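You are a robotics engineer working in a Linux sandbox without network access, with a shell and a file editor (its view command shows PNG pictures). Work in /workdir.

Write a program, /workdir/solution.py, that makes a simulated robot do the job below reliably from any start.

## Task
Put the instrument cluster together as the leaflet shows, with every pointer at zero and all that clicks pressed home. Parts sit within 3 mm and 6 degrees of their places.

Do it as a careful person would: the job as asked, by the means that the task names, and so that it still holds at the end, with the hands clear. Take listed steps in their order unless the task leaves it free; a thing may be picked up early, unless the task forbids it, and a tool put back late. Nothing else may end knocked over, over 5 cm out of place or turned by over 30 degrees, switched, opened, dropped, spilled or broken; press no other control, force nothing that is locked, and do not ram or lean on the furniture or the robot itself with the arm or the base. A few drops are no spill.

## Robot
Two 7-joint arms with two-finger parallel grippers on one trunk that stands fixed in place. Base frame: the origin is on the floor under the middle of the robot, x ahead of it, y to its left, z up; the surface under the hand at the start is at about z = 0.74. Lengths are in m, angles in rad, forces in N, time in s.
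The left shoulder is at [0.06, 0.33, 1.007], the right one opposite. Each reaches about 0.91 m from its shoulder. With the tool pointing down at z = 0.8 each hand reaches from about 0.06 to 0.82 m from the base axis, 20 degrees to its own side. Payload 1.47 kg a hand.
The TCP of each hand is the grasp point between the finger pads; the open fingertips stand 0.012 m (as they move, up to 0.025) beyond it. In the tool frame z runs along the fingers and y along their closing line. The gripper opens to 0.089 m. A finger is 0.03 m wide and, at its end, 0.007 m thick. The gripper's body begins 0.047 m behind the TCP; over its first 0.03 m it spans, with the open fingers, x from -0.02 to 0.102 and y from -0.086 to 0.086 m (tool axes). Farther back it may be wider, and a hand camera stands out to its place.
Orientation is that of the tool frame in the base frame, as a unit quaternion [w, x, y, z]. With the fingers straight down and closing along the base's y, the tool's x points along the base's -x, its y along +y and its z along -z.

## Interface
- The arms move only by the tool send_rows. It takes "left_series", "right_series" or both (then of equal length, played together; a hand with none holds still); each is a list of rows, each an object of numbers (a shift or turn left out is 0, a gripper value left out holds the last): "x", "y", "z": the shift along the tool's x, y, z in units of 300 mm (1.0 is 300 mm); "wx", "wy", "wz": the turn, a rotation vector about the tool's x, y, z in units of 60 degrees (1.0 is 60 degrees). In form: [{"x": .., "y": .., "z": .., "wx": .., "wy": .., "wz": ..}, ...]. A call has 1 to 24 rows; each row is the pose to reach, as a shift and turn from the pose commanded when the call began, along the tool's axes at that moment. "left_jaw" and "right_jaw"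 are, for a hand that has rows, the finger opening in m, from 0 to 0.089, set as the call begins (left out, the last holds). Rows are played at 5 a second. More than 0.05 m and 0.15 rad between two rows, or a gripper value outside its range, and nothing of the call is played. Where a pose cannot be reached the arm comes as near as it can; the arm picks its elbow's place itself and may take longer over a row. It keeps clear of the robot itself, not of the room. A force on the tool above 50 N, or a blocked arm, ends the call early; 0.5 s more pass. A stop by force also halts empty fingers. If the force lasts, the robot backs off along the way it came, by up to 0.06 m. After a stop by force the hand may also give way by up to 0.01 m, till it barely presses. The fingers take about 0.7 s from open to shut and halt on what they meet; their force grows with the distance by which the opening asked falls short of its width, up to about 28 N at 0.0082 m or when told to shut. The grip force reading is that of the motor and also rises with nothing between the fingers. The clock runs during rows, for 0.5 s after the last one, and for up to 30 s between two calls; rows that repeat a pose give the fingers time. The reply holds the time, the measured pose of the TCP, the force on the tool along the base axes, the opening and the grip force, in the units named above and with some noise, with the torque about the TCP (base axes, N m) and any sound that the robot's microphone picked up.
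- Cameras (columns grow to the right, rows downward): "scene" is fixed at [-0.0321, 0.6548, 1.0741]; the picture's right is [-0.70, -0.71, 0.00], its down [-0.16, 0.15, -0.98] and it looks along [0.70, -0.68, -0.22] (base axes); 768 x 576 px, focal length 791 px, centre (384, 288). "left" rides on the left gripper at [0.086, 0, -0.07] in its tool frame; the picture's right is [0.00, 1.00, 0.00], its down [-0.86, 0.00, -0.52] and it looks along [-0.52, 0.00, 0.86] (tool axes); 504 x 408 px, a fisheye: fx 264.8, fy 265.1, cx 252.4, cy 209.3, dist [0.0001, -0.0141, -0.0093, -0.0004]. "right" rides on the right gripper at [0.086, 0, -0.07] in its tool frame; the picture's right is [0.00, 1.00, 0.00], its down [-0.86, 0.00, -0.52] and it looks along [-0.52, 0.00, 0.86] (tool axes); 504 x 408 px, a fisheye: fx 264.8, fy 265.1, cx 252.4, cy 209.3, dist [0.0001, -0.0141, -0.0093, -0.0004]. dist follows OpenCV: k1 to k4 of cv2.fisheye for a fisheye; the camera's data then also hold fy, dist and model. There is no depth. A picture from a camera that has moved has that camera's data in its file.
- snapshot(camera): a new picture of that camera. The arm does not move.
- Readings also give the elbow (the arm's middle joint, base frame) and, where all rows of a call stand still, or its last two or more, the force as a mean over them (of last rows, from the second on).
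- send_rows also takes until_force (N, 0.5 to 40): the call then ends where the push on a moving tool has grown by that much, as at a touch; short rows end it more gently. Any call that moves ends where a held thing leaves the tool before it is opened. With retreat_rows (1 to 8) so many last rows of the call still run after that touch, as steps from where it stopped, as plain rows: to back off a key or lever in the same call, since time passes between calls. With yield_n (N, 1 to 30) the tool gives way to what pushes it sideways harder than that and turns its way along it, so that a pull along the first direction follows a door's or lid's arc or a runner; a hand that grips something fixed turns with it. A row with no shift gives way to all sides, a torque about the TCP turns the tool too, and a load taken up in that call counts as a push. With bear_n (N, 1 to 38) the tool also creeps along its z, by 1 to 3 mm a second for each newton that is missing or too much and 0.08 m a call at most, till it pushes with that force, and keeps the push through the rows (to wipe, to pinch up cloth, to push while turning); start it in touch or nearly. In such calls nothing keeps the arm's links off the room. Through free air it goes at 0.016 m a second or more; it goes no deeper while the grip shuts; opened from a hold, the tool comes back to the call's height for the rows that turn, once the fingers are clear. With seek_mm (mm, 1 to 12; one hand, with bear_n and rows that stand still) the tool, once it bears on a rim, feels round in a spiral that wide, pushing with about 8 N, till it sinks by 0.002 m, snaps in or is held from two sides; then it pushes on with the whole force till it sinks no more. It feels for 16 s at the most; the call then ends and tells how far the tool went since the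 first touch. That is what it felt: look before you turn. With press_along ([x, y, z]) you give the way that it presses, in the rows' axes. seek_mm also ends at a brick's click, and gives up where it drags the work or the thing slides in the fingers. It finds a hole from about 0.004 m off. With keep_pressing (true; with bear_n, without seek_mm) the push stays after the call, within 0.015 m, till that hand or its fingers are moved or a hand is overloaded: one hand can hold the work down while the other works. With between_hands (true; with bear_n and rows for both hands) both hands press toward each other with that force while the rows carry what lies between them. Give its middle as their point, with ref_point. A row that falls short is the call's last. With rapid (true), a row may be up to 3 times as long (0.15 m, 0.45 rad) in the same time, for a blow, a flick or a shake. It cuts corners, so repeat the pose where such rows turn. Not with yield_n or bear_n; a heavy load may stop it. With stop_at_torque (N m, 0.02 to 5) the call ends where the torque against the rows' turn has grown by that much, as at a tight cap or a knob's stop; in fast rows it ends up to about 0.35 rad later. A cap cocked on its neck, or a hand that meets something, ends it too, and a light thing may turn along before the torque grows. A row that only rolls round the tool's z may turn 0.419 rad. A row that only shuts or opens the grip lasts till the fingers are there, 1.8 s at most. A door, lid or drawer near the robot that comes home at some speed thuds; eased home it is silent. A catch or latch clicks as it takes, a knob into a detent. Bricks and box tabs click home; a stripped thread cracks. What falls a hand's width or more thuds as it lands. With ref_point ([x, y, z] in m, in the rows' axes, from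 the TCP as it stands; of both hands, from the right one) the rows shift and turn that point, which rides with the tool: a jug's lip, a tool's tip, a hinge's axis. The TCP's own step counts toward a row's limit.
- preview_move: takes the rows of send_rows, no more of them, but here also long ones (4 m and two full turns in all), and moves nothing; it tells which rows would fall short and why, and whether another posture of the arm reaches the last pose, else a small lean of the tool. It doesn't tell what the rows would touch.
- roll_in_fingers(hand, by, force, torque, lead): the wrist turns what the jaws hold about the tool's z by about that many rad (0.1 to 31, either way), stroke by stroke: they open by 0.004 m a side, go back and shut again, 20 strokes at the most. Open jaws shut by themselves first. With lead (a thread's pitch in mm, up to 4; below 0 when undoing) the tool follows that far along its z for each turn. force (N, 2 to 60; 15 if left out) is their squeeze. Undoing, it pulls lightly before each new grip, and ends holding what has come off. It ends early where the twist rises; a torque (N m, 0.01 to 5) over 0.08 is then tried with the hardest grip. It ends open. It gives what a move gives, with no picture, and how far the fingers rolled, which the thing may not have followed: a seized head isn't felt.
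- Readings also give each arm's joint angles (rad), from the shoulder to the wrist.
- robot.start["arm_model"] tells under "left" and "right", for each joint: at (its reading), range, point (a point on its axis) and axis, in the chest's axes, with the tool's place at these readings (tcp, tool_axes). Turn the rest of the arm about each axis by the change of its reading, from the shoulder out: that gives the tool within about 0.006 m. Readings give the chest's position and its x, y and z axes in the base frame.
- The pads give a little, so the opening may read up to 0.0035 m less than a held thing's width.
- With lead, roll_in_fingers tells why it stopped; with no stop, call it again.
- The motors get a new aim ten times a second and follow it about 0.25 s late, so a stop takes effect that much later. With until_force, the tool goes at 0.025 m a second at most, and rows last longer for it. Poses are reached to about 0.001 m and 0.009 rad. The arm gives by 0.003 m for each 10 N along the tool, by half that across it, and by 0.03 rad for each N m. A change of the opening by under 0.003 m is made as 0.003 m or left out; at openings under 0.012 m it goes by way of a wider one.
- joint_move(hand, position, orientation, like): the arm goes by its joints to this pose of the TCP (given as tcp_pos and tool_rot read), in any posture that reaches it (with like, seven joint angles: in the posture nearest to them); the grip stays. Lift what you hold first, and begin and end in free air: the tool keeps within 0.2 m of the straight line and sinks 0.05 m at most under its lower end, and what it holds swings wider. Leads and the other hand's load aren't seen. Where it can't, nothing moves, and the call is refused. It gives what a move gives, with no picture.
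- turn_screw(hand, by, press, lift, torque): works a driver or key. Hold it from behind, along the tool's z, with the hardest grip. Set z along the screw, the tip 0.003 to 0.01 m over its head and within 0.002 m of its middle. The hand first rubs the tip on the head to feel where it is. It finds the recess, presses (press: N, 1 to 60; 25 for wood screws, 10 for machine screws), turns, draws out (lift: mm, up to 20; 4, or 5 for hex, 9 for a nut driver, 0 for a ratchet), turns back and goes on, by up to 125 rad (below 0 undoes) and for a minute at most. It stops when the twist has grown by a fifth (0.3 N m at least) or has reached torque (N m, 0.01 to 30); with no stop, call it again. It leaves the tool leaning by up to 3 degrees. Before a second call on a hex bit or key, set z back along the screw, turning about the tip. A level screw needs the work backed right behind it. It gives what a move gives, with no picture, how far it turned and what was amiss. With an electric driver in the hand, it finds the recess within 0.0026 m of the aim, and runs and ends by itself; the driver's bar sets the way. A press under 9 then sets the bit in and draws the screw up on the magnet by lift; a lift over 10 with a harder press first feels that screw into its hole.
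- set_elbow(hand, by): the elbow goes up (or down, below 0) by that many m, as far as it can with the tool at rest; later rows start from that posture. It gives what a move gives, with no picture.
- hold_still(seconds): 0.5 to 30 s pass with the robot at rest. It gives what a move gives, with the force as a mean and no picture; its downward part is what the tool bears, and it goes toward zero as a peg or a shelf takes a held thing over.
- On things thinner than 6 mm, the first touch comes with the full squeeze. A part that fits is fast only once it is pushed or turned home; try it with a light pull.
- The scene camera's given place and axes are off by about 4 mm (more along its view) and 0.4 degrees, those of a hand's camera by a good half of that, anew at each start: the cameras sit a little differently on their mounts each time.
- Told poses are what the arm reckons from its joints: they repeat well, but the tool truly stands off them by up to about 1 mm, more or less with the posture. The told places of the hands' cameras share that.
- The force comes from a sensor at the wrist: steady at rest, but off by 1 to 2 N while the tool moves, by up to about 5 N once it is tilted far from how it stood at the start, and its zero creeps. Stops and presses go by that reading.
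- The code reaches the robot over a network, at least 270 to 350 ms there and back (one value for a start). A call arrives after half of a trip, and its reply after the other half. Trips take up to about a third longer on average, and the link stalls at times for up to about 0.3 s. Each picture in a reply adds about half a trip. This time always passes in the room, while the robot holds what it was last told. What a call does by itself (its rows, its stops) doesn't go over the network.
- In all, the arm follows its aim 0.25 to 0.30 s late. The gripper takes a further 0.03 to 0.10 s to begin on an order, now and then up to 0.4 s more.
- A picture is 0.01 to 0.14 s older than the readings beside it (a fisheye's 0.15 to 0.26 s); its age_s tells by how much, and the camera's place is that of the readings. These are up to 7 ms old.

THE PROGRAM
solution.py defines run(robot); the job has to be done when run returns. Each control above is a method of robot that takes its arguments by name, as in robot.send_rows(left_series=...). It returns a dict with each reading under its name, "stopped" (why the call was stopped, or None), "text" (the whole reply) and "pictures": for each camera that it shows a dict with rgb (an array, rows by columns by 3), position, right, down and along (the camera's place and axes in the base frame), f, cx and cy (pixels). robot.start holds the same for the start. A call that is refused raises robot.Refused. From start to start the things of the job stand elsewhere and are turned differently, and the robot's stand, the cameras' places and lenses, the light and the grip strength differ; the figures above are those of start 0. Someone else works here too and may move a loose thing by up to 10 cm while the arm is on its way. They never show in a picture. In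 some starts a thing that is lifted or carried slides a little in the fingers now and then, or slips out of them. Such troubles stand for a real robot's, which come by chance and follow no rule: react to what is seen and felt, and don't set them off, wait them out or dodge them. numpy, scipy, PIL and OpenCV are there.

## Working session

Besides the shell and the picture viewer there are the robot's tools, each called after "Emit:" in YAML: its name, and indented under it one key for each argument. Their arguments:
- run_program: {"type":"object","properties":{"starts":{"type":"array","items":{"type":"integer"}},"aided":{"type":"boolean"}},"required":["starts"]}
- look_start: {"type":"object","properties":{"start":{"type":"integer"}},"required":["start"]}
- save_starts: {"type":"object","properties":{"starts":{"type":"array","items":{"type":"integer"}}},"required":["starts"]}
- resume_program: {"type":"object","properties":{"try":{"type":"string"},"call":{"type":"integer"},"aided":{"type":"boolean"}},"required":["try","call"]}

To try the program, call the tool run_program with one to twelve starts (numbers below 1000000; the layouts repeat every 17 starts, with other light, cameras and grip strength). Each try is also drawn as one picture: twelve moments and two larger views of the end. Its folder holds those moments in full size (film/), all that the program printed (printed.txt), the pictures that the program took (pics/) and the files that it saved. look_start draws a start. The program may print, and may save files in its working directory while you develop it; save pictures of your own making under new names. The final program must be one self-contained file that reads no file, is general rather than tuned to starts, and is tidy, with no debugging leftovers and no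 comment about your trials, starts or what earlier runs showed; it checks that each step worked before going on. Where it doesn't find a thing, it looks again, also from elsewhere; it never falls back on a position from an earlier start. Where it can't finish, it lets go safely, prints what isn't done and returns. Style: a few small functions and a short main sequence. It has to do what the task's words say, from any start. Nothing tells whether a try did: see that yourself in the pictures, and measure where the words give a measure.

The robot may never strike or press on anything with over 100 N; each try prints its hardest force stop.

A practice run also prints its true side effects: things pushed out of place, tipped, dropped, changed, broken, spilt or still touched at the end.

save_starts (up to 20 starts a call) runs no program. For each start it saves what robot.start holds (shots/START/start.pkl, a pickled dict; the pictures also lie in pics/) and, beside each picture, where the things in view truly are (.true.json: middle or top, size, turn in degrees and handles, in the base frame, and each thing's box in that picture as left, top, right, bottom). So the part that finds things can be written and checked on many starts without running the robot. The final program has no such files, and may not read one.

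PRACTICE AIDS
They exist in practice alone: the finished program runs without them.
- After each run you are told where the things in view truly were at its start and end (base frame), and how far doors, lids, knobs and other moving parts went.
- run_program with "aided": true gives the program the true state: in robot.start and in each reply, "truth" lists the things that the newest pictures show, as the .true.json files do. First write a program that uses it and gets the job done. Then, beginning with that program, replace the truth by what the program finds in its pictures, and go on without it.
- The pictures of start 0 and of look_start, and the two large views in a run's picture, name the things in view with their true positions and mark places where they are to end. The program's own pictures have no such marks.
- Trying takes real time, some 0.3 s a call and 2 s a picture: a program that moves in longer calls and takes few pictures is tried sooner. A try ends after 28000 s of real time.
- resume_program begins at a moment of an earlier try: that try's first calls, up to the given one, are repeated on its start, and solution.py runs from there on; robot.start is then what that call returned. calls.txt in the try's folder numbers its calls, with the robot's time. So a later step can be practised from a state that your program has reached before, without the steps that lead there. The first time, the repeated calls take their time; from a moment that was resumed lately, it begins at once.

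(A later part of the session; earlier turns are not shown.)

```bash
cd /workdir && cat src/20_vision* src/30_hand*
```

```text
# ---------------------------------------------------------------- pictures

class View:
    """A picture of a hand's camera, with the pose of the tool that took it."""

    def __init__(self, picture, hand):
        self.hand, self.tool, self.width, self.maps = hand, hand.pose, hand.width, {}
        self.rgb = picture['rgb'].astype(np.float32)
        self.focal = np.array([picture['f'], picture['fy']])
        self.centre = np.array([picture['cx'], picture['cy']]) - 0.5
        self.dist = np.array([*picture['dist'][::-1], 1.0])
        self.gripper = gripper_shape(self.width, grow=1.2)
        red, green, blue = np.log(cv2.GaussianBlur(self.rgb, (0, 0), 0.6) + 3).transpose(2, 0, 1)
        self.tint = np.dstack([red - green, blue - green, green])

    @property
    def camera(self):
        return self.tool @ self.hand.mount

    def project(self, points):
        """Pixels of points given in the camera's frame."""
        r = np.linalg.norm(points[..., :2], axis=-1) + 1e-12
        angle = np.arctan2(r, points[..., 2])
        return self.centre + self.focal * points[..., :2] * (angle * np.polyval(self.dist, angle ** 2) / r)[..., None]

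    def shows(self, points, others=()):
        """Which points of the camera's frame are in the picture and hidden by neither the gripper nor other things."""
        pixels, size = self.project(points), np.array(self.rgb.shape[1::-1])
        seen = ((pixels > 3) & (pixels < size - 4)).all(-1) & (unit(points)[..., 2] > 0.53)
        seen &= ~self.gripper.hides(self.hand.mount[:3, 3], apply(self.hand.mount, points), 0.0)
        for other in others:
            into = inv(other.pose) @ self.camera
            rays, centre = unit(points), apply(inv(into), other.shape.middle)
            near = seen & (np.linalg.norm(np.cross(rays, centre), axis=-1) < other.shape.radius)
            seen[near] = ~other.shape.hides(into[:3, 3], apply(into, points[near]))
        return seen

    def closeness(self, point, others=()):
        """How well a point of the base frame is seen: zero if it is not."""
        point = apply(inv(self.camera), [point])
        return (self.shows(point, others) * point[:, 2] / (point ** 2).sum())[0]

    def white(self):
        """The tint of white in this camera, from the blue of the kit boards."""
        tints, blue = self.tint.reshape(-1, 3), np.array(BLUE[:2])
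        for tolerance in (0.25, 0.15, 0.08, 0.05, 0.05):
            near = tints[(np.abs(tints[:, :2] - blue) < tolerance).all(1) & (tints[:, 2] > 3.3)]
            if len(near) < 1500:
                return None
            blue = np.median(near[:, :2], 0)
        return np.median(near, 0) - (*BLUE[:2], -0.48)

    def balanced(self):
        """The tint against white; a channel at the camera's limit is taken to be as bright as the brightest."""
        u, v, light = (self.tint - self.hand.white).transpose(2, 0, 1)
        channels, full = np.array([u + light, light, v + light]), self.rgb.transpose(2, 0, 1) > 247
        red, green, blue = np.where(full, channels.max(0), channels)
        return np.dstack([red - green, blue - green, np.where(full[1], np.maximum(green, 0.1), green)])

    def likeness(self, colour, pixels):
        """How like a colour the picture is at these pixels, from 0 to 1."""
        if colour not in self.maps:
            u, v, light = (self.balanced() - (colour.u, colour.v, 0)).transpose(2, 0, 1)
            off = ((u / colour.stretch) ** 2 + (v + colour.slant * u) ** 2) / colour.tolerance ** 2
            within = np.clip(0.5 + 4 * np.minimum(light - colour.dark, colour.light - light), 0, 1)
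            self.maps[colour] = (within / (1 + off ** 2)).astype(np.float32)
        return sample(self.maps[colour], pixels)

    def seen(self, colour, points):
        """How like a colour these points of the base frame look; zero where they are out of sight."""
        points = apply(inv(self.camera), points)
        return self.shows(points) * self.likeness(colour, self.project(points))

    def find_edges(self, T, edges, reach):
        """For each edge sample the strongest step in colour across it: pixel, normal and weight."""
        points = apply(T, edges[:, :3])
        pixels = self.project(points)
        along = unit(self.project(points + 1e-4 * edges[:, 3:6] @ T[:3, :3].T) - pixels)
        normal = along[:, ::-1] * (1, -1)
        offsets = np.arange(-reach - 1, reach + 1.01, 0.25)
        across = pixels[:, None] + offsets[:, None] * normal[:, None]
        profile = sum(sample(self.rgb, across + k * along[:, None], cv2.INTER_CUBIC) for k in (-1, 0, 1)) / 3
        step, offsets = profile[:, 6:] - profile[:, :-6], offsets[3:-3]
        strength = np.where(edges[:, 6:] == 0, np.linalg.norm(step, axis=2), edges[:, 6:] * step.sum(2) / 1.7)
        before, here, after = strength[:, :-2], strength[:, 1:-1], strength[:, 2:]
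        peaks = np.where((here >= before) & (here > after), here, 0) / (1 + (offsets[1:-1] / reach) ** 2)
        best = np.arange(len(edges)), peaks.argmax(1)
        a, b, c = before[best], here[best], after[best]
        offset = offsets[1:-1][best[1]] + 0.25 * np.clip((a - c) / (2 * (a - 2 * b + c) - 1e-6), -1, 1)
        return pixels + offset[:, None] * normal, normal, np.clip((peaks[best] - 5) / 20, 0, 1)


def sample(image, pixels, how=cv2.INTER_LINEAR):
    return cv2.remap(image, pixels.astype(np.float32), None, how)


# ---------------------------------------------------------------- finding parts

@lru_cache(None)
def template(shape, rest):
    """A resting shape seen from above: its pose over the ground, pixel size, height, and its colours' masks by yaw."""
    T = pose(-apply(shape.rests[rest], shape.middle) * (1, 1, 0)) @ shape.rests[rest]
    pixel = float(np.clip(shape.radius / MM / 14, 1.2, 3.5))
    count = int(shape.radius / MM / pixel) + 5
    steps = (np.arange(3 * (2 * count + 1)) - 3 * count - 1) * pixel / 3
    eye = apply(inv(T), (0, 0, 20.0))
    depth, paint = shape.cast(eye, unit(apply(inv(T), grid(steps, steps)) - eye))
    masks, turned = {}, {}
    for colour in shape.keys:
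        inner = (paint == shape.colours.index(colour)).astype(np.float32)
        if inner.sum() > 60:
            outer = cv2.dilate(inner, cv2.getStructuringElement(cv2.MORPH_ELLIPSE, (21, 21))) - inner
            masks[colour] = 9 * cv2.resize(inner / inner.sum() - outer / outer.sum(), (2 * count + 1,) * 2,
                                           interpolation=cv2.INTER_AREA)
    for yaw in range(0, 360, 3 if shape.big else 15):
        about = cv2.getRotationMatrix2D((count, count), -yaw, 1)
        new = np.array([cv2.warpAffine(mask, about, mask.shape) for mask in masks.values()])
        if all(np.abs(new - old).sum() > 0.13 * np.abs(new).sum() for old in turned.values()):
            turned[yaw] = new
    return T, pixel, 20 - np.median(depth[paint >= 0]), list(masks), turned


def sightings(view, shape, ground, centre, reach, others=()):
    """Score, pose and the point seen, for the places within reach mm that look like a shape resting at this height."""
    for rest in range(len(shape.rests)):
        T, pixel, height, colours, turned = template(shape, rest)
        steps = np.arange(-reach, reach, pixel)
        plane = grid(steps, steps) + (*centre[:2], ground + height)
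        points = apply(inv(view.camera), plane)
        seen, pixels = view.shows(points, others), view.project(points)
        layers = [np.where(seen, view.likeness(colour, pixels), np.float32(0.3)) for colour in colours]
        scores = [np.prod([cv2.filter2D(layer, -1, mask).clip(0) for layer, mask in zip(layers, masks)], 0)
                  for masks in turned.values()]
        best, yaws = np.max(scores, 0) ** (1 / len(colours)), np.array(list(turned))[np.argmax(scores, 0)]
        for _ in range(6):
            row, column = np.unravel_index(best.argmax(), best.shape)
            if best[row, column] > 0.2:
                place = pose((*plane[row, column, :2], ground)) @ turn(z=yaws[row, column]) @ T
                yield float(best[row, column]), place, plane[row, column]
            cv2.circle(best, (int(column), int(row)), int(shape.radius / MM / pixel), -1, -1)


def fit_edges(pairs, place, spread, reaches):
    """Finds the parameters x for which the marks of shapes best match pictures.

    pairs holds (view, shape, other things in the way); place(x) gives each shape's pose in
    its camera, and spread how far each parameter is expected to be from zero.
    Returns x and the share of the edges that were found where they belong.
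    """
    spread = np.asarray(spread, float)
    x, share = np.zeros(len(spread)), 0.0
    for reach in reaches:
        found = []
        for k, ((view, shape, others), T) in enumerate(zip(pairs, place(x))):
            edges = shape.edges(inv(T)[:3, 3])
            if others is not None:
                edges = edges[~shape.hides(inv(T)[:3, 3], edges[:, :3]) & view.shows(apply(T, edges[:, :3]), others)]
            if len(edges) > 8:
                found.append((k, view, edges[:, :3], *view.find_edges(T, edges, reach)))
        if not found:
            return x, 0.0

        def misses(x):
            poses = place(x)
            return np.concatenate([((view.project(apply(poses[k], points)) - pixels) * normal).sum(1)
                                   for k, view, points, pixels, normal, _ in found])
        clear = np.concatenate([f[-1] for f in found])
        miss, change = misses(x), np.zeros(len(x))
        slopes = np.stack([(misses(x + 0.01 * e) - miss) / 0.01 for e in np.eye(len(x))], 1)
        for scale in (0.6, 0.4, 0.25, 0.2, 0.2):
            weight = 4 * clear / (1 + ((miss + slopes @ change) / (scale * reach)) ** 2) ** 2
            change = -np.linalg.solve(slopes.T * weight @ slopes + np.diag(spread ** -2),
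                                      slopes.T * weight @ miss + x / spread ** 2)
        x = x + change
        share = np.mean((clear > 0.15) & (np.abs(miss + slopes @ change) < 0.7))
    return x, share


def nudge(x):
    return shift(*x[:3]) @ turn(*x[3:6])


FIXED = 1e-3
FLAT = (5, 5, 2, FIXED, FIXED, 4)
WIDE = (7, 5, 3.5, 2.5, 1.5, 1.5)


def locate(views, shape, guess, spread=FLAT, reaches=WIDE, others=()):
    """A part's pose near a guess, by its edges, and how well it matches; spread is along and about its axes."""
    cameras = [inv(view.camera) @ guess for view in views]
    x, share = fit_edges([(view, shape, others) for view in views],
                         lambda x: [C @ nudge(x) for C in cameras], spread, reaches)
    return guess @ nudge(x), share


def resemblance(views, shape, T, others=()):
    """How well the pictures show each colour of a shape where it belongs, from 0 to 1."""
    steps, found = np.linspace(-1, 1, 80) * shape.radius / MM, [[] for _ in shape.colours]
    for view in views:
        C = inv(view.camera) @ T
        centre = apply(C, shape.middle)
        across = unit(np.cross(centre, (0.4, 1, 0)))
        rays = unit(apply(pose(centre, np.transpose([across, np.cross(unit(centre), across), unit(centre)])),
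                          grid(steps, steps)))
        depth, paint = shape.cast(inv(C)[:3, 3], rays @ C[:3, :3])
        points = rays * np.minimum(depth, 1.0)[..., None]
        facing = np.hypot(*np.gradient(np.minimum(depth, 1.0))) < 2 * (steps[1] - steps[0]) * MM
        seen, pixels = view.shows(points, others) & facing, view.project(points)
        for k, colour in enumerate(shape.colours):
            found[k] += view.likeness(colour, pixels)[seen & (paint == k)].tolist()
    return np.mean([(sum(values) + 3) / (len(values) + 10) for values in found])


def along_axes(spread, T):
    """A spread given along the axes of one frame, along those of the frame T in it."""
    return np.sqrt(np.reshape(spread, (2, 3)) ** 2 @ T[:3, :3] ** 2).ravel()


def match(views, shape, guess, spread, others=()):
    """A part's pose near a guess, and how well its edges and colours match there, from 0 to 1."""
    T, share = locate(views, shape, guess, spread, (10, *WIDE) if shape.big else WIDE, others)
    return T, (share + resemblance(views, shape, T, others)) / 2


def match_around(views, shape, guess, spread, others=()):
    """The best match, starting from the guess and from either side of it wherever the spread is wide."""
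    steps = [side * step for step in np.diag(spread)[np.greater(spread, (1, 1, 1, 10, 10, 10))] for side in (-1.3, 1.3)]
    return max((match(views, shape, guess @ nudge(step), spread, others) for step in [np.zeros(6), *steps]),
               key=lambda fit: fit[1] - 0.01 * apart(guess, fit[0])[0])


def settle(views, shape, guess, others=(), sure=False):
    """The pose of a resting part near a rough guess, turned the way that matches best, and how well it does.

    Unless the pictures are sure to tell more, a small part is taken to lie level, at the height guessed.
    """
    spread = (6, 6, 2, shape.tips, shape.tips, 4) if shape.big else (3, 3, 2 if sure else 0.3, FIXED, FIXED, 10)
    fits = [match(views, shape, guess @ flip, along_axes(spread, guess @ flip), others) for flip in shape.flips]
    T, quality = max(fits, key=lambda fit: fit[1])
    if sure and not shape.big and shape.tips > 1:
        aslant, better = match_around(views, shape, T, along_axes((1, 1, 1, shape.tips, shape.tips, 5), T), others)
        if better > quality + 0.08 and apart(T, aslant)[1] > 10:
            return aslant, better
    return T, quality


def wrong_end(view, part):
    """A pointer or button has a hole in its foot: tells whether the end toward the camera is not the one expected."""
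    C, red = inv(view.camera) @ part.pose, view.tint[..., 0] + view.tint[..., 2]
    foot = inv(C)[2, 3] < 0
    rings = [ring(0, 0, 2 * foot * part.shape.middle[2] / MM, r) for r in (0.8, 0.78 * part.shape.solids[0].r / MM)]
    middle, rim = np.median(sample(red, view.project(apply(C, np.array(rings)[..., :3]))), 1)
    note('hole', part.shape.name, rim - middle, part.pose)
    return (rim - middle > 0.5) != foot


def calibrate(hand, views, parts):
    """Finds how the camera sits on its hand from its own fingers and from level parts; returns how well all fits."""
    pairs = [pair for view in views
             for pair in [(view, gripper_shape(view.width), None)] + [(view, part.shape, ()) for part in parts]]

    def poses(x):
        return [level(part.pose) @ shift(*p[:3]) @ turn(z=p[3]) for part, p in zip(parts, x[6:].reshape(-1, 4))]

    def place(x):
        mount = inv(CAMERA @ nudge(x))
        return [mount @ T for view in views for T in (np.eye(4), *(inv(view.tool) @ T for T in poses(x)))]
    x, share = fit_edges(pairs, place, [3, 3, 5, 0.4, 0.4, 0.4] + [6, 6, 6, 3] * len(parts), (14, 10) + WIDE)
    hand.mount = CAMERA @ nudge(x)
    for part, T in zip(parts, poses(x)):
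        part.pose = T
    return share


# ---------------------------------------------------------------- arms

CRUISE = 0.875


class Arm:
    """Forward and inverse kinematics from the robot's own arm model."""

    def __init__(self, start, side):
        model = start['arm_model'][side]
        self.chest = pose(start['chest position'], np.array(start['chest axes']).T)
        self.zero, self.limits = np.array(model['at']), np.array(model['range']).T
        self.points, self.axes = np.array(model['point']), unit(np.array(model['axis']))
        self.tool = pose(model['tcp'], Rotation.from_matrix(np.array(model['tool_axes']).T).as_matrix())
        self.shoulder = apply(self.chest, self.points[0])
        self.sense = 1 if side == 'left' else -1

    def forward(self, q):
        """The tool's pose and its Jacobian."""
        T, points, axes = self.chest, [], []
        for point, axis, angle in zip(self.points, self.axes, q - self.zero):
            points.append(apply(T, point))
            axes.append(T[:3, :3] @ axis)
            joint = spin(axis * angle)
            joint[:3, 3] = point - joint[:3, :3] @ point
            T = T @ joint
        T = T @ self.tool
        return T, np.vstack([np.cross(axes, T[:3, 3] - points).T, np.transpose(axes)])

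    def spare(self, T):
        """How much reach is left at this pose, in m."""
        to_shoulder = self.shoulder - apply(T, (0, 0, -0.247))
        along = to_shoulder @ T[:3, 2]
        return 0.648 - np.hypot(along, np.sqrt(max(to_shoulder @ to_shoulder - along ** 2, 0)) - 0.076)

    def posture(self, T):
        """Joint angles for a pose with the elbow up and clear of the joint limits, or None."""
        way = apply(T, (0, 0, -0.247)) - self.shoulder
        azimuth = np.arctan2(way[1], way[0])
        roll = (self.sense * (np.arctan2(-T[1, 0], -T[0, 0]) - azimuth)) % (2 * np.pi) - np.pi
        low, high = self.limits[0] + 0.25, self.limits[1] - 0.25
        for last in (roll, -roll, 0.0):
            q = np.array([-self.sense * azimuth, 0.4, 0.0, 1.9, 0.0, 0.9, np.clip(last, low[6], high[6])])
            for step in range(40):
                now, jacobian = self.forward(q)
                error = np.r_[T[:3, 3] - now[:3, 3], 0.3 * rotvec(T @ inv(now))]
                jacobian[3:] *= 0.3
                wish = np.where((q < low) | (q > high), 0.1, [0, 0, 1e-2, 0, 0, 0, 0]) * (step < 30)
                goal = np.clip(q * [1, 1, 0, 1, 1, 1, 1], low, high)
                change = np.linalg.solve(jacobian.T @ jacobian + np.diag(wish ** 2 + 2e-4),
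                                         jacobian.T @ error + wish ** 2 * (goal - q))
                q = q + change * min(1, 0.4 / (np.abs(change).max() + 1e-9))
            if np.linalg.norm(error) < 1e-3 and (q > low - 0.12).all() and (q < high + 0.12).all() and abs(q[4]) < 1.7:
                return q
        return None

    def strain(self, T):
        """A cost for an awkward elbow or wrist; it is endless where a pose cannot be taken."""
        q = self.posture(T)
        return np.inf if q is None else 4 * abs(q[2]) + 8 * max(0.0, abs(q[6]) - 2.4) + 40 * max(0.0, 0.3 - q[5])


class Hand:
    """One arm with its gripper and camera; load is the part that it holds, and grip the tool's pose on that part."""

    def __init__(self, robot, side):
        self.robot, self.side, self.arm = robot, side, Arm(robot.start, side)
        self.mount, self.white, self.level, self.snaps = CAMERA, None, None, 0
        self.load, self.grip, self.held, self.origin = None, None, 0.0, None
        self.read(robot.start)
        self.aim = self.pose

    def read(self, reply):
        """Takes over the readings of a reply."""
        w, x, y, z = reply[self.side + '_tool_rot']
        self.pose = pose(reply[self.side + '_tcp_pos'], Rotation.from_quat([x, y, z, w]).as_matrix())
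        self.force = np.array(reply[self.side + '_ft_force'])
        self.joints = np.array(reply[self.side + '_joint angles'])
        self.width = reply[self.side + '_grip_width'] / MM
        self.snaps += (reply.get('heard') or '').count('snap')
        if self.load:
            self.load.pose = self.pose @ inv(self.grip)

    def rows(self, path):
        steps = [inv(self.aim) @ T for T in path]
        return [dict(zip(('x', 'y', 'z', 'wx', 'wy', 'wz'),
                         np.r_[step[:3, 3] / 0.3, rotvec(step) / (np.pi / 3)].tolist())) for step in steps]

    def path(self, goals, step):
        path = [self.aim]
        for goal in goals:
            start, (distance, angle) = path[-1], apart(path[-1], goal)
            count = max(1, int(np.ceil(max(distance / step, angle / 8))))
            path += [blend(start, goal, (k + 1) / count) for k in range(count)]
        return path[1:]

    def arrive(self, reply, goal):
        """Keeps track of the commanded pose and the load after a move; tells whether the goal was reached."""
        self.read(reply)
        self.aim = pose(self.pose[:3, 3], blend(goal, self.pose, 1 if apart(goal, self.pose)[1] > 0.7 else 0.3)[:3, :3])
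        if self.load and self.width < self.held - 3:
            name, self.held = self.load.shape.name, self.width
            if self.width < 2:
                self.load = None
            raise Trouble(f'the {name} slipped')
        return not (reply['stopped'] or 'out of reach' in reply['text'])

    def move(self, *goals, jaw=None, step=40.0, rest=1, **options):
        """Goes straight through poses, by step mm a row, and rests at the last for some rows."""
        path = self.path(goals, step) + [goals[-1]] * rest
        if jaw is not None:
            options[self.side + '_jaw'] = float(np.clip(jaw * MM, 0, 0.089))
        for first in range(0, len(path), 24):
            rows = path[first:first + 24]
            reply = self.robot.send_rows(**{self.side + '_series': self.rows(rows)}, **options)
            if not self.arrive(reply, rows[-1]):
                return False
        return True

    def within_reach(self, T):
        """The pose, moved toward the shoulder or away from it as far as is needed."""
        inward, spare = unit((self.arm.shoulder - T[:3, 3]) * (1, 1, 0)), self.arm.spare(T)
        return pose(inward * 1.1 * (np.clip(spare, 0.012, 0.44) - spare)) @ T

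    def raised(self, T, height=CRUISE):
        return self.within_reach(pose((0, 0, max(0.0, height - T[2, 3]))) @ T)

    def swing(self, goal, posture):
        """Goes by the joints into a posture; tells whether the goal was reached."""
        x, y, z, w = Rotation.from_matrix(goal[:3, :3]).as_quat()
        try:
            return self.arrive(self.robot.joint_move(hand=self.side, position=goal[:3, 3].tolist(),
                                                     orientation=[w, x, y, z], like=posture.tolist()), goal)
        except self.robot.Refused:
            note('rows', self.side, 0, self.pose)
            return False

    def go(self, goal, jaw=None):
        """Goes through free air: up, across and down; a long way by the joints, which keeps the elbow up."""
        posture, (distance, angle) = self.arm.posture(goal), apart(self.aim, goal)
        if posture is None:
            raise Trouble('a pose is out of reach')
        if distance < 100 and angle < 25 and np.abs(posture - self.joints).max() < 0.7:
            through = self.move(self.raised(self.aim, goal[2, 3]), self.raised(goal, self.aim[2, 3]), goal, jaw=jaw)
        else:
            if jaw is not None or self.aim[2, 3] < CRUISE - 2 * MM:
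                self.move(self.raised(self.aim), jaw=jaw, rest=0)
            over, roll = self.raised(goal), self.arm.sense * (self.joints[6] - posture[6])
            through = (self.swing(over, posture) or self.move(*sweep(self.aim, over, roll))
                       or self.swing(over, self.joints)) and self.move(goal, step=25)
        if not through:
            raise Trouble('the arm did not get through')

    def lower(self, goal, start, end=0.0, force=2.0):
        """Comes from start mm before a pose to end mm beyond it, or to a touch; returns how far beyond it got.

        A load goes straight down, and empty fingers along themselves. Two stops on the way take up the joints' play.
        """
        way = np.array([0, 0, -1.0]) if self.load else goal[:3, 2]
        far, near, last = (shift(*way * z) @ goal for z in (-start - 3, -start, end))
        back = pose(way * min(0.0, (far - self.aim)[:3, 3] @ way)) @ self.aim
        if self.move(back, far, step=5, until_force=4) and self.move(near, step=3, until_force=4):
            self.move(last, step=2, until_force=force)
        return (self.pose - goal)[:3, 3] @ way / MM

    def press(self, force):
        """Pushes down, and a little toward the shoulder, since the arm gives way outward."""
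        way = 0.4 * unit((self.arm.shoulder - self.aim[:3, 3]) * (1, 1, 0)) - (0, 0, 1)
        start, height = self.aim, self.pose[2, 3]
        self.move(pose(way * (force + 3) * MM) @ start, step=1.7, rest=0, until_force=force)
        self.move(pose((0, 0, self.pose[2, 3] - height)) @ start, step=5)

    def take(self, part, grip, width, tolerance=0.12):
        """Shuts the fingers on a part, which centres it between them, and tells whether they hold it."""
        x, _, z = (inv(part.pose @ grip) @ self.pose)[:3, 3] / MM
        opening = self.width
        self.move(self.aim, jaw=0)
        if abs(self.width - width) > tolerance * width + 1:
            self.move(self.aim, jaw=opening)
            return False
        self.load, self.grip, self.held, self.origin = part, grip @ shift(x, 0, z), self.width, part.pose
        return True

    def release(self, back, wider=5.0):
        self.load = None
        self.move(self.aim, jaw=self.width + wider)
        self.move(self.within_reach(self.aim @ shift(z=-back)), step=15)

    def look(self):
        reply = self.robot.snapshot(camera=self.side)
        self.snaps += (reply.get('heard') or '').count('snap')
        return View(reply['pictures'][self.side], self)

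    def measure_load(self, view, spread):
        """Corrects the grip from a picture; the spread is given along the tool's axes."""
        fit = locate if self.load.shape.big else match_around
        T, _ = fit([view], self.load.shape, view.tool @ inv(self.grip), along_axes(spread, inv(self.grip)))
        note('in hand', self.load.shape.name, _, inv(view.tool) @ T @ self.grip)
        self.load.pose, self.grip = T, inv(T) @ view.tool

    def lookout(self, x, y, z):
        """A pose from which the camera at this point looks down, the gripper being on the robot's side of it."""
        return self.within_reach(hand_at((x, y, z), 180, -20) @ shift(-86, 0, 70))
```

```bash
cd /workdir && cat src/40_bench*
```

```text
# ---------------------------------------------------------------- the bench

# A rough plan takes a part only to lay it down elsewhere, tipped by tip degrees so that it falls onto its next face.
# slack is the room left beside a lamp's body (mm).
Plan = namedtuple('Plan', 'hand grip width opening cost rough slack tip', defaults=[False, 0.0, 0.0])
KIT = {CIRCUIT: 1, DIAL: 1, HOOD: 1, LENS: 1, LAMP: 4, LONG: 2, SHORT: 2, BUTTON: 1, DISPLAY: 1}


class Bench:
    """The two hands and what is known of the things before them."""

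    def __init__(self, robot):
        self.left, self.right = self.hands = Hand(robot, 'left'), Hand(robot, 'right')
        self.fixed, self.loose, self.views, self.level = [], [], [], 0.748
        self.phantoms, self.snags, self.laid = [], [], []

    def things(self, *but):
        return [part for part in self.fixed + self.loose if part not in but]

    def fitted(self, shape):
        return [part for part in self.fixed if part.shape is shape]

    def fix(self, part):
        self.loose.remove(part)
        self.fixed.append(part)

    def other(self, hand):
        return self.right if hand is self.left else self.left

    def use(self, hand):
        """Parks the other hand at its side."""
        other = self.other(hand)
        if other.arm.sense * other.aim[1, 3] < 0.44 or other.aim[2, 3] < CRUISE - MM:
            other.go(other.lookout(0.45, 0.5 * other.arm.sense, 1.04))
        return hand

    def clear(self, T):
        """The tool pose, pushed back from the leaflet as far as is needed."""
        for leaflet in self.fitted(LEAFLET):
            x, y, _ = apply(inv(leaflet.pose) @ T, gripper_shape(60).hull).T
            T = pose(-leaflet.pose[:3, 1] * (y[np.abs(x) < 0.25] + 0.015).max(initial=0)) @ T
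        return T

    def drop(self, points, things):
        """The points moved up or down to the surface of the table or of the things on it."""
        centre = points.reshape(-1, 3).mean(0)
        reach, eye = np.linalg.norm((points - centre)[..., :2], axis=-1).max(), np.array([*centre[:2], 50.0])
        heights, rays = np.full(points.shape[:-1], self.level - 8 * MM), unit(points - eye)
        for part in things:
            if np.linalg.norm((part.middle - centre)[:2]) < reach + part.shape.radius:
                depth = part.shape.cast(apply(inv(part.pose), eye), rays @ part.pose[:3, :3])[0]
                heights = np.maximum(heights, eye[2] + depth * rays[..., 2])
        return np.concatenate([points[..., :2], heights[..., None]], -1)

    def candidates(self, view, shape, others, area):
        """Score and rough pose of what looks like a shape, on the kit board and table or in an area (centre, mm)."""
        eye = view.camera[:3, 3]
        centre, reach = area or ([*(eye + 0.2 * view.camera[:3, 2])[:2], self.level], 400 if shape.big else 240)
        for score, T, point in sightings(view, shape, centre[2], centre, reach, others):
            if not (area or shape.big):
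                under = (T[:3, 3] if tilt(T) < 30 else point) + grid(*[np.array([-2.0, 0, 2])] * 2)
                rise = np.median(self.drop(under, self.fitted(BOARD))[..., 2]) - self.level
                T = pose((point - eye) / (point - eye)[2] * rise) @ T
            if T[0, 3] > 0.24:
                yield score * min(1.0, 0.8 + 0.05 * view.closeness(point)), Part(shape, T)

    def search(self, views, shape, but=None, area=None):
        """The parts of this shape that the pictures show and that are not known yet, best first."""
        others, tried, found, parts = self.things(but), [], [], []
        known = [part for part in others if not (part.shape.big or shape.big)]
        for score, rough in sorted((item for view in views for item in self.candidates(view, shape, others, area)),
                                   key=lambda item: -item[0]):
            if len(tried) < 16 and not any(rough.same(part) for part in tried):
                tried.append(rough)
                nearest = sorted(views, key=lambda view: -view.closeness(rough.middle, others))[:3]
                T, quality = settle(nearest, shape, rough.pose, others)
                doubt = sum(part.shape is shape and rough.overlaps(part, 0.5) for part in self.phantoms)
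                doubt += 2 * (shape is LAMP and rough.inverted) + (shape in HOLLOW and not rough.upright)
                found.append((np.sqrt(score * quality) - 0.05 * doubt, Part(shape, T)))
        for merit, part in sorted(found, key=lambda item: -item[0]):
            if merit > 0.44 and not any(part.overlaps(other, 0.8) for other in parts + known):
                note('found', shape.name, merit, part.pose)
                parts.append(part)
        return parts

    def survey(self, thorough):
        """Looks over the bench and lists the loose parts anew; if thorough, from more places and on the plates too."""
        x, y, _ = self.fitted(HOUSING)[0].middle
        round_trip = (-0.03, 0.36), (0.1, 0.36), (0.23, 0.36), (0.2, 0.11), (-0.03, 0.11)
        places = {self.right: [(0.45, -0.4), (0.68, -0.4)], self.left: [(x + i, y + j) for i, j in round_trip]}
        if thorough:
            places[self.right] += [(x + 0.2, y - 0.12), (x + 0.03, y - 0.05), (x - 0.08, y - 0.12)]
            places[self.left] += [(x + 0.04, y + 0.02), (x - 0.1, y + 0.25), (x + 0.05, y + 0.5)]
        self.views, self.loose, self.laid = [], self.laid, []
        for hand, points in places.items():
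            self.use(hand)
            for point in points:
                hand.go(hand.lookout(*point, 0.99 if hand is self.left else 1.04), jaw=89)
                self.views.append(hand.look())
        self.take_stock(thorough)

    def take_stock(self, thorough):
        if not self.fitted(LEAFLET):
            self.find_leaflet()
        for shape, count in KIT.items():
            plates = [(part.pose[:3, 3], 150) for part in self.things() if part.shape in (CIRCUIT, DIAL, LENS)]
            for area in [None] + plates * thorough:
                missing = count - sum(part.shape is shape for part in self.things())
                self.loose += self.search(self.views, shape, area=area)[:missing] if missing else []

    def find_leaflet(self):
        """Finds the foot of the leaflet, and along it the stretch where there is paper."""
        housing, steps = self.fitted(HOUSING)[0].pose, np.arange(-450, 450, 5.0)
        feet = [(score, T) for view in self.views
                for score, T, _ in sightings(view, FOOT, self.level, apply(housing, (0, 0.3, 0)), 400)
                if (inv(housing) @ T)[1, 3] > 0.22 and abs(heading(inv(housing) @ T)) < 45]
        if feet:
            T = max(feet, key=lambda foot: foot[0])[1] @ turn(x=-35)
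            margin = apply(T @ shift(z=14), grid(steps, np.zeros(1)))
            paper = sum(view.seen(WHITE, margin) - view.seen(MINT, margin) for view in self.views)[0]
            self.fixed.append(Part(LEAFLET, T @ shift(steps[np.convolve(paper, np.ones(85), 'same').argmax()])))
            note('found', 'leaflet', 0, self.fixed[-1].pose)

    def look_around(self, hand, tool):
        """Two pictures of the place where a tool pose works."""
        views = []
        for side in (-40, 40):
            self.use(hand).go(hand.raised(self.clear(shift(z=72) @ tool @ shift(-70, side)), 0.85), jaw=60)
            views.append(hand.look())
        return views

    def overlook(self, hand, T):
        """Two pictures of a big part from above."""
        return self.look_around(hand, T @ hand_at((0, 0, 0.03), 270 - 180 * (T[0, 1] < 0)))

    def inspect(self, views, part):
        """Measures a loose part anew, and finds it again if it has been moved or lies otherwise."""
        shape, others = part.shape, self.things(part)
        T, quality = settle(views, shape, part.pose, others, sure=True)
        note('inspect', shape.name, quality, T)
        lost = quality < (0.42 if shape is LENS else 0.52)
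        for found in self.search(views, shape, part)[:1] if lost or shape in HOLLOW and quality < 0.72 else []:
            fit = settle(views, shape, found.pose, others, sure=True)
            note('again', shape.name, fit[1], fit[0])
            if fit[1] > (0.3 if lost else quality):
                (T, quality), lost = fit, False
        if lost:
            self.phantoms.append(part)
            raise Trouble(f'the {shape.name} is no longer there')
        part.pose = T
        if not shape.big and (shape is not DISPLAY or np.abs(T[2, :3]).max() > 0.99):
            self.ground(views, part, quality)

    def ground(self, views, part, quality):
        """Sets a small part on what bears it, unless it is clearly seen to lie higher."""
        T, others = part.pose, self.things(part)
        below = self.drop(T[:3, 3] + grid(*[np.arange(-4, 5, 2.0)] * 2), others)[..., 2] - self.level
        heights = [rest[2, 3] for rest in part.shape.rests if abs(rest[2, 2] - T[2, 2]) < 0.5] or [0.0]
        gap = min(np.add.outer(below, heights).ravel() + views[0].hand.level - T[2, 3], key=abs)
        grounded, better = settle(views, part.shape, pose((0, 0, gap)) @ T, others)
        if gap > -4 * MM or better > quality:
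            part.pose = grounded

    def obstacles(self, part):
        """Points on top of what stands up around a part."""
        steps = np.arange(-180, 180, 2) if part.shape.big else np.r_[-130:-30:2, -30:30:0.5, 30:130:2]
        points = self.drop(part.middle + grid(steps, steps), self.things(part))
        return points[points[..., 2] > part.bottom + 3 * MM]

    def best(self, part, plans, place=None, margin=1.0):
        """The plan that is in reach at the part and at its place, keeps the gripper clear and costs least, or None."""
        points, chosen, least = self.obstacles(part), None, np.inf
        for plan in sorted(plans, key=lambda plan: plan.cost):
            goals = [T @ plan.grip for T in (part.pose, None if plan.rough else place) if T is not None]
            if plan.cost + 1.25 < least and all(plan.hand.arm.spare(shift(z=z) @ goal) > 0.008
                                                for goal in goals for z in (0, 25)):
                gap = gripper_shape(plan.opening).gap(apply(inv(goals[0]), points))
                cost = plan.cost + 10 / np.clip(gap, 0.1, 8)
                cost += 100 * sum(np.less(apart(goals[0], snag), (6, 12)).all() for snag in self.snags)
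                for goal in goals:
                    if gap > margin and cost < least:
                        cost += plan.hand.arm.strain(goal)
                if gap > margin and cost < least:
                    chosen, least = plan._replace(cost=cost), cost
        note('plan', chosen and chosen.hand.side, least, part.pose @ chosen.grip if chosen else part.pose)
        return chosen

    def room(self, part, size=(65, 65)):
        """The middles of bare, flat patches of this size (mm along x and y), those just left of the housing first."""
        wish = self.fitted(HOUSING)[0].middle + (-0.03, 0.17, 0)
        steps, patch = np.arange(-500, 500, 5.0), np.ones((size[1] // 5, size[0] // 5))
        points = self.drop(self.fitted(BOARD)[0].middle + grid(steps, steps), self.things(part))
        bare = np.max([view.seen(BLUE, points) + view.seen(MINT, points) for view in self.views], 0) > 0.3
        points = points[sum(cv2.erode((bare & (np.abs(points[..., 2] - height) < MM)).astype(np.uint8), patch)
                            for height in (self.level, self.level - 8 * MM)) > 0]
        return points[np.argsort(np.linalg.norm(points - wish, axis=1))][:700:7]
```

```bash
cd /workdir && cat src/50_handling*
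```

```text
# ---------------------------------------------------------------- handling parts

ROUGH = 50
SLIDE = (3, 1, 2, 1, 3, 1)


def grips(hands, width, frame, depth, yaws, leans=(0,), offsets=(0,), cost=0.0, play=7.0):
    """Plans for pinching a part at the origin of a level frame on it; a leaning finger holds it near its low corner."""
    return [Plan(hand, frame @ pinch(width, depth, yaw, offset, lean), width, width + play,
                 cost + 2 * rank + 0.3 * abs(lean) + 0.1 * abs(offset), cost >= ROUGH)
            for rank, hand in enumerate(hands) for yaw in yaws for lean in leans
            for offset in (offsets if lean == 0 else [np.sign(lean) * 10])]


def pick(bench, part, plans_for, place=None):
    """Looks at a part from near by, takes it by the best of the plans and lifts it; returns the hand and the plan."""
    plan, unseen = bench.best(part, plans_for(bench, part), place), np.eye(4)
    for attempt in range(9):
        hand = plan.hand if plan else bench.left if part.middle[1] > 0 else bench.right
        above = part.pose @ plan.grip if plan else hand_at(part.middle + (0, 0, 0.025), 180)
        bench.inspect(bench.overlook(hand, part.pose) if part.shape is HOOD else bench.look_around(hand, above), part)
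        plan = bench.best(part, plans_for(bench, part), place)
        awkward = 0 if part.shape.big or attempt > 3 else plan.cost - ROUGH if plan else np.inf
        if awkward > 15 and shift_dial(bench, part) or awkward > 28 and shove(bench, part):
            plan = bench.best(part, plans_for(bench, part), place)
            continue
        if plan is None:
            raise Trouble(f'the {part.shape.name} cannot be reached')
        if plan.hand is not hand:
            continue
        hand.go(hand.within_reach(part.pose @ plan.grip @ shift(z=-28)), jaw=plan.opening)
        view = hand.look()
        if not still_there(bench, view, part) and apart(part.pose, unseen)[0] > 3:
            unseen = part.pose
        elif part.shape in HOLLOW and wrong_end(view, part):
            part.pose = part.pose @ turn(x=180) @ shift(z=-2 * part.shape.middle[2] / MM)
            plan = bench.best(part, plans_for(bench, part), place)
        elif grasp(bench, part, plan):
            return hand, plan
    raise Trouble(f'the {part.shape.name} could not be taken')


def grasp(bench, part, plan):
    """Lowers the fingers over a part, shuts them and lifts it; tells whether that worked."""
    hand, goal = plan.hand, part.pose @ plan.grip
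    if hand.lower(goal, 14, force=4) > -2:
        if plan.slack:
            nestle(hand, part, plan)
        if hand.take(part, plan.grip, plan.width, 0.4 if plan.rough else 0.12):
            hand.move(hand.within_reach(shift(z=20) @ hand.aim), step=8, rest=0)
            return True
    note('snag', part.shape.name, hand.width, inv(goal) @ hand.pose)
    bench.snags.append(goal)
    hand.move(hand.within_reach(hand.aim @ shift(z=-40)), step=15)
    return False


def ways_out(bench, part):
    """Level frames under a small part, each with a distance along its x at which the ground is more open."""
    foot, steps = pose((*part.middle[:2], part.bottom)), np.arange(-60, 60, 1.5)
    ground = apply(inv(foot), bench.drop(apply(foot, grid(steps, steps)), bench.things(part))) / MM
    uneven, ways = ground[np.abs(ground[..., 2]) > 3, :2], []
    for direction, distance in product(range(0, 360, 15), (10, 17, 24)):
        path = np.linspace(0, distance, 4)[:, None, None] * turn(z=direction)[:2, 0]
        room = np.linalg.norm(uneven - path, axis=2).min(1, initial=30)
        if room[1:].min() >= room[0] and (room[-1] > room[0] + 4 or part.inverted):
            ways.append((room[-1] - 0.2 * distance, foot @ turn(z=direction), distance))
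    return [way[1:] for way in sorted(ways, key=lambda way: -way[0])]


def shove(bench, part):
    """Pushes a part that is hemmed in into the open, or one that stands on its head over; tells whether it did."""
    for way, distance in ways_out(bench, part):
        into, rear = inv(part.pose) @ way, apply(inv(way) @ part.pose, part.shape.hull)[:, 0].min() / MM - 3
        plans = [Plan(hand, into @ shift(rear - half, 0, height) @ tips_on((0, 0, 0), yaw), 0, 0, height / 3 - half / 3)
                 for hand in bench.hands for height in ([9] if part.inverted else [2, 7, 9])
                 for yaw, half in ((0, 15.5), (180, 15.5), (90, 7), (270, 7))]
        push = way @ shift(distance + 5) @ inv(way)
        plan = bench.best(part, plans, push @ part.pose)
        if plan and gripper_shape(0).gap(apply(inv(push @ part.pose @ plan.grip), bench.obstacles(part))) > 1.5:
            hand, start = bench.use(plan.hand), part.pose @ plan.grip
            touch(hand, start, beyond=2)
            start = pose((0, 0, (hand.pose - start)[2, 3] + 0.8 * MM)) @ start
            hand.move(start, push @ start, step=2, until_force=5)
            hand.move(shift(z=30) @ hand.aim, step=10)
            part.pose = way @ shift(distance) @ inv(way) @ part.pose
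            note('shove', part.shape.name, distance, start)
            return True
    return False


def nestle(hand, part, plan):
    """Pushes the edges of the nearly shut fingers against a lamp's body, so that they hold all of its plug."""
    hand.move(hand.aim, jaw=plan.width + 2)
    hand.move(hand.aim @ shift(plan.slack + 1.2), step=1, until_force=2)
    pushed = (inv(part.pose @ plan.grip) @ hand.pose)[0, 3] / MM - plan.slack
    part.pose = part.pose @ plan.grip @ shift(pushed) @ inv(plan.grip)


def still_there(bench, view, part):
    """Checks a part's pose in a last picture and corrects it a little."""
    spread = along_axes((1, 1, 0.2, FIXED, FIXED, 2), part.pose)
    T, quality = match([view], part.shape, part.pose, spread, bench.things(part))
    note('still', part.shape.name, quality, inv(part.pose) @ T)
    if quality > 0.42 and apart(T, part.pose)[0] < 3:
        part.pose = T
        return True
    return False


def lay(hand, place):
    """Lays the load down at a pose, by touch."""
    hand.go(hand.within_reach(shift(z=40) @ place @ hand.grip))
    hand.load.pose, hand.load = place, None
    hand.move(shift(z=20) @ place @ hand.grip, shift(z=-10) @ place @ hand.grip, step=3, until_force=2)
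    hand.release(50, 8)


def set_down(bench, hand, plans_for=None, tip=0.0):
    """Lays a small load on a free spot, where the first of some plans will work, and a big one where it came from.

    With tip, the hand leans by so many degrees, and the load falls the rest of a quarter turn.
    """
    part, origin = hand.load, hand.origin
    pointing = origin[:3, 2]
    if part.shape is DISPLAY and abs(pointing[2]) > 0.7:
        tip = 55
    if tip:
        axis = hand.grip[:3, 1]
        origin = origin @ turn(*90 * axis)
        hand.grip = pose(part.shape.middle) @ turn(*(tip - 90) * axis) @ pose(-part.shape.middle) @ hand.grip
        pointing = (origin @ hand.grip)[:3, 2]
    for spot in [] if part.shape.big else bench.room(part):
        for direction in (0, -45, 45, -90, 90):
            T = turn(z=direction - np.degrees(np.arctan2(pointing[1], pointing[0]))) @ origin
            T = part.pose = pose(spot - [*apply(T, part.shape.middle)[:2], apply(T, part.shape.hull)[:, 2].min()]) @ T
            laying = bench.best(part, [Plan(hand, hand.grip, 0, hand.width + 8, 0)], margin=3)
            if laying and laying.cost < 5:
                if plans_for is None or bench.best(part, plans_for(bench, part)[:1], margin=4.5):
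                    return lay(hand, T)
    lay(hand, origin)


def lying_frame(part):
    """A level frame on a part that lies on its side, with the part's top toward -y."""
    return turn(z=180 * (part.pose[2, 1] < 0)) @ turn(x=-90)


def lamp_grips(bench, part):
    """A lying lamp is taken by its plug, ready for the other hand; where that fails, anyhow, to lay it elsewhere."""
    if part.upright:
        return [plan for play in (7, 3.5) for plan in
                lamp_top_grips(bench.hands, range(0, 360, 15), (0, -10, -20), 14 - 2 * play, play)]
    if part.inverted:
        return []
    flat, plans = lying_frame(part), []
    if np.ptp(bench.drop(apply(part.pose, [(0, 0, z * MM) for z in (4, 13)]), bench.things(part))[:, 2]) < 3 * MM:
        plans = [plan._replace(slack=2.1) for plan in grips([bench.left], 6.5, flat, 4.0, [90], offsets=[17.3], play=9)]
    corners = np.array([(s * r, y) for r, y in ((3.25, 9), (5.7, 4.5), (5.7, -4.5), (2.5, -9.3)) for s in (-1, 1)])
    square = heading(bench.fitted(HOUSING)[0].pose) - heading(part.pose @ flat)
    for yaw, play in product([0, 90, 180, 270, *(square + np.arange(0, 360, 10))], (7, 4)):
        x, y = (corners @ turn(z=yaw)[:2, :2]).T
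        first, last = y < y.min() + 0.3, y > y.max() - 0.3
        askew = abs(x[first].mean() - x[last].mean())
        centre = turn(z=yaw) @ shift((x[first].mean() + x[last].mean()) / 2, (y.min() + y.max()) / 2)
        margin, cost = 12 - askew / 2 - 2 * (askew < 0.1), ROUGH + np.ptp(y) / 2 + 25 * askew / np.ptp(y) + 7 - play
        plans += grips(bench.hands, np.ptp(y), shift(z=4.5) @ flat @ centre, 4.3, [0], (0, -15, 15, -25, 25, -35, 35),
                       (0, -margin, margin), cost, play)
    return plans


def lamp_top_grips(hands, yaws, leans=(0,), cost=0.0, play=7.0):
    """The lamp is held off the fingers' middle, so that they stay clear of the housing's wall."""
    return grips(hands, 11.5, shift(z=6), 4, yaws, leans, [8], cost, play)


def display_grips(bench, part):
    """A lying display is taken by the lower part of its ends, ready for the other hand."""
    if part.upright:
        return display_top_grips(bench.hands)
    if part.inverted:
        return grips(bench.hands, 34, shift(z=6) @ turn(x=180), 4.5, (90, 270), offsets=[-10], cost=ROUGH)
    flat, leans = lying_frame(part), (0, -15, 15, -25, 25)
    return (grips([bench.left], 34, flat, 5.5, [90], offsets=[9.5])
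            + grips(bench.hands, 34, shift(z=7.5) @ flat, 2, (90, 270), leans, (0, -10, 10), ROUGH)
            + grips(bench.hands, 19.5, shift(z=5.25) @ flat, 3, (0, 180), leans, (0, -12, 12), ROUGH + 4))


def display_top_grips(hands):
    """The fingers stand a little to the rear, clear of the housing's wall."""
    return grips(hands, 34, shift(0, 5, 12), 4.5, (90, 270))


def righting_grips(bench, part):
    """Plans to tip a fallen pointer or button: from its head onto its side, and from there onto its foot.

    It is held at the fingers' edge, beside the needle; where that fails, anyhow, to lay it elsewhere.
    """
    width, length = 2 * part.shape.solids[-(part.shape is BUTTON)].r / MM, -2 * part.shape.middle[2] / MM
    hands, leans = bench.hands, (0, -15, 15, -25, 25)
    if part.inverted:
        foot, yaws = shift(z=4 - length) @ turn(x=180), range(0, 360, 30) if part.shape is BUTTON else [180]
        tipping = grips(hands, width, foot, 3, yaws, offsets=[-12], cost=ROUGH)
        moving = grips(hands, width, foot, 3, (0, 180), leans, (0, -10, 10), ROUGH + 10)
    else:
        flat = turn(z=-np.degrees(np.arctan2(part.pose[2, 0], part.pose[2, 1]))) @ turn(x=-90)
        tipping = grips(hands, width, flat, 4, [90], offsets=[-9 if part.shape is BUTTON else -12], cost=ROUGH)
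        moving = grips(hands, length, shift(z=-length / 2) @ flat, 3.5, (0, 180), leans, (0, -10, 10), ROUGH + 10)
    return [plan._replace(tip=70) for plan in tipping] + moving


def hand_over(bench, part):
    """Passes a part from the left hand, which holds its foot, to the right one, which takes it from above."""
    left, right = bench.hands
    meeting = bench.fitted(HOUSING)[0].middle * (1, 1, 0) + (0.03, 0.165, bench.level + 0.1)
    left.go(hand_at(meeting, 90, -60) @ pose(-inv(left.grip)[:3, 3]))
    plans = display_top_grips([right]) if part.shape is DISPLAY else lamp_top_grips([right], (90, 270))
    plan, views = min(plans, key=lambda plan: (part.pose @ plan.grip)[1, 0]), []
    for side in (-35, 35):
        right.go(part.pose @ plan.grip @ shift(0, side, -42), jaw=plan.opening)
        views.append(right.look())
    spread, holder = (2, 2, 2, *[3 if part.shape is DISPLAY else FIXED] * 3), Part(gripper_shape(left.width), left.pose)
    T, quality = max((match_around(views, part.shape, part.pose @ flip, spread, [holder])
                      for flip in part.shape.flips[:2]), key=lambda fit: fit[1])
    note('hand-over', part.shape.name, quality, inv(part.pose) @ T)
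    if quality < 0.48:
        right.move(right.aim @ shift(z=-40))
        raise Trouble(f'the {part.shape.name} has turned in the fingers')
    plan = min(plans, key=lambda plan: (T @ plan.grip)[1, 0])
    part.pose = T
    right.move(T @ plan.grip @ shift(z=-24))
    if right.lower(T @ plan.grip, 8, force=3) < -3 or not right.take(part, plan.grip, plan.width):
        right.move(T @ plan.grip @ shift(z=-50))
        raise Trouble('the hands did not meet')
    right.origin = pose((*meeting[:2], bench.level + 4.5 * MM)) @ turn(z=heading(T))
    left.release(60, 9)
    return bench.use(right)


def take_upright(bench, shape, plans_for, place=None):
    """Takes a small part so that it hangs upright in a hand; returns the hand and the plan by which it was picked."""
    find(bench, shape)
    parts = [part for part in bench.loose if part.shape is shape]
    part = next((part for part in parts if bench.best(part, plans_for(bench, part))), parts[0])
    for _ in range(6):
        hand, plan = pick(bench, part, plans_for, place if part.upright or shape in HOLLOW else None)
        if not plan.rough:
            return hand if part.upright else hand_over(bench, part), plan
        set_down(bench, hand, plans_for, plan.tip)
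    raise Trouble(f'the {shape.name} could not be stood up')


def sound(hand, home, rim, view, aside):
    """A touch aside mm beside the hole, rim mm over the load's place, tells how deep it is in the fingers.

    The picture leaves that open: it only tells the line of sight on which the load lies.
    """
    error = np.inf
    for side in (aside, -aside):
        if error > 2.3:
            error = min(error, hand.lower(home @ shift(z=rim) @ hand.grip @ shift(y=side), 3, 5, 1.5))
            note('touch', hand.load.shape.name, error, hand.pose)
    if error < -4.8:
        raise Trouble(f'something is in the way of the {hand.load.shape.name}')
    sight = apply(inv(view.camera) @ view.tool @ inv(hand.grip), hand.load.shape.middle) @ hand.mount[:3, :3].T
    hand.grip = hand.grip @ shift(*(sight / sight[2] * error))


def sink(hand, goal, start):
    """Lowers the load toward a tool pose, going on after a mere brush; returns how far over it it stands (mm)."""
    before, over = np.inf, -hand.lower(goal, start, 3)
    while 1.9 < over < before - 0.6:
        hand.move(shift(z=-3) @ goal, step=2, until_force=2)
        before, over = over, (hand.pose - goal)[2, 3] / MM
        note('on', '', before, inv(goal) @ hand.pose)
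    return over


def feel_in(hand, home, rim):
    """Lowers the load from rim mm over its place; where it stands up early, the likeliest spot left is tried next."""
    shape, snaps, spots = hand.load.shape, hand.snaps, grid(*[np.arange(-3, 3.01, 0.1)] * 2)
    inside, play = (2, 0.9) if shape.big else (3, 0.4)
    chance, over = (1 + (spots ** 2).sum(2) / MM ** 2) ** -3, rim
    for _ in range(24):
        spot = spots.reshape(-1, 3)[cv2.GaussianBlur(chance, (0, 0), 7.5 * play).argmax()]
        over = sink(hand, home @ pose(spot) @ hand.grip, over + 1.5)
        note('over', '', over, inv(home) @ hand.load.pose)
        if over < -1.5 and hand.snaps == snaps and not shape.big:
            break
        if over < inside or hand.snaps > snaps:
            return
        off = np.linalg.norm((spots - (inv(home) @ hand.load.pose)[:3, 3])[..., :2], axis=2) / MM
        chance *= 1 - 0.85 * np.exp(-(off / (1.25 * play)) ** 2)
        if shape in (LONG, SHORT):
            # A hub has a funnel: the farther it is off the spindle, the higher it stands.
            chance *= 0.03 + np.exp(-((np.minimum(inside + off, rim) - over) / 1.3) ** 2)
        if shape.big:
            hand.measure_load(hand.look(), SLIDE)
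    raise Trouble(f'the {shape.name} did not go in')


def bring(bench, hand, plate, place, over, rim, spread, aside=4.0):
    """Measures a small load from over mm above its place on a plate and sets it in; returns the pose it is to have."""
    hand.go(plate.pose @ place @ shift(z=over) @ hand.grip)
    view = hand.look()
    hand.measure_load(view, spread)
    home = remeasure(bench, [view], plate, hidden_by=[hand.load]) @ place
    sound(hand, home, rim, view, aside)
    feel_in(hand, home, rim)
    return home


def touch(hand, top, opening=0, beyond=5):
    """Feels with the fingertips for a surface at this tool pose; returns how much higher it is (mm)."""
    hand.go(top @ shift(z=-16), jaw=opening)
    height = -hand.lower(top, 9, beyond)
    note('top', '', height, top)
    return height


def press_home(hand, snaps):
    """Presses from a touch, harder if need be, until so many clicks have been heard in all; tells whether they were."""
    for force in (22, 32):
        if hand.snaps < snaps:
            hand.press(force)
    hand.release(40, 16 - hand.width)
    return hand.snaps >= snaps


def click_home(bench, hand, part, top, opening):
    """Presses a small part that stands loose on its place till it clicks, by a hand that can stand upright over it."""
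    yaw = heading(inv(part.pose) @ hand.aim @ DOWN)
    plan = bench.best(part, [Plan(presser, tips_on((0, 0, top * MM), yaw + more, opening), 0, opening, cost + more / 30)
                             for presser, cost in ((hand, 0), (bench.other(hand), 20)) for more in range(0, 360, 90)])
    if plan is None:
        raise Trouble(f'the {part.shape.name} cannot be pressed')
    if plan.hand is not hand:
        hand = bench.use(plan.hand)
        part.pose = locate(bench.look_around(hand, part.pose @ plan.grip), part.shape, part.pose, FLAT)[0]
    snaps = hand.snaps + 1
    if not (-3.5 < touch(hand, part.pose @ plan.grip, opening) < 3.5 and press_home(hand, snaps)):
        raise Trouble(f'the {part.shape.name} did not click')
    return hand


def tips_on(point, yaw, opening=0):
    """An upright tool pose with the fingertips on a point."""
    return hand_at(point, yaw) @ shift(z=-tip_length(opening))


def remeasure(bench, views, part, hidden_by=()):
    """Measures a part of the cluster as the hand that is to work on it sees it."""
    others = [other for other in bench.fixed if other is not part and other.shape not in (BOARD, LENS)] + [*hidden_by]
    T, share = locate(views, AS_FITTED.get(part.shape, part.shape), part.pose, (2, 2, 1, FIXED, FIXED, 1), WIDE, others)
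    note('remeasure', part.shape.name, share, inv(part.pose) @ T)
    if share < 0.25:
        raise Trouble(f'the {part.shape.name} is not where it was')
    part.pose = T
    return T


def find(bench, shape):
    """A loose part of this shape; looks again and from elsewhere, and at last under the dial plate."""
    for stage in range(4):
        parts = [part for part in bench.loose if part.shape is shape]
        if parts:
            return parts[0]
        if stage == 2:
            shift_dial(bench)
        if stage < 3:
            bench.survey(thorough=stage > 0)
    raise Trouble(f'no {shape.name} is to be seen')


def dial_grips(bench, part):
    block, leans = shift(0, 36, 6), (0, -10, 10, -20, 20)
    return (grips(bench.hands, 28, block, 4, (90, 270), leans, (0, -5, 5), play=12)
            + grips(bench.hands, 14, block, 3, (0, 180), leans, cost=5, play=10))


def shift_dial(bench, hemmed=None):
    """Moves the loose dial plate to a free place, off a part that it hems in or may hide; tells whether it did."""
    for dial in [part for part in bench.loose if part.shape is DIAL]:
        def near(T):
            return DIAL.gap(apply(inv(T), [(hemmed or dial).middle])) < 30
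        places = [pose(spot) @ turn(z=yaw + more) @ DIAL.rests[0] for yaw, size in ((90, (115, 265)), (0, (265, 115)))
                  for spot in bench.room(dial, size)[::4] for more in (0, 180)] if near(dial.pose) else []
        for place in places:
            if not near(place) and bench.best(dial, dial_grips(bench, dial), place):
                lay(pick(bench, dial, dial_grips, place)[0], place)
                return True
    return False
```

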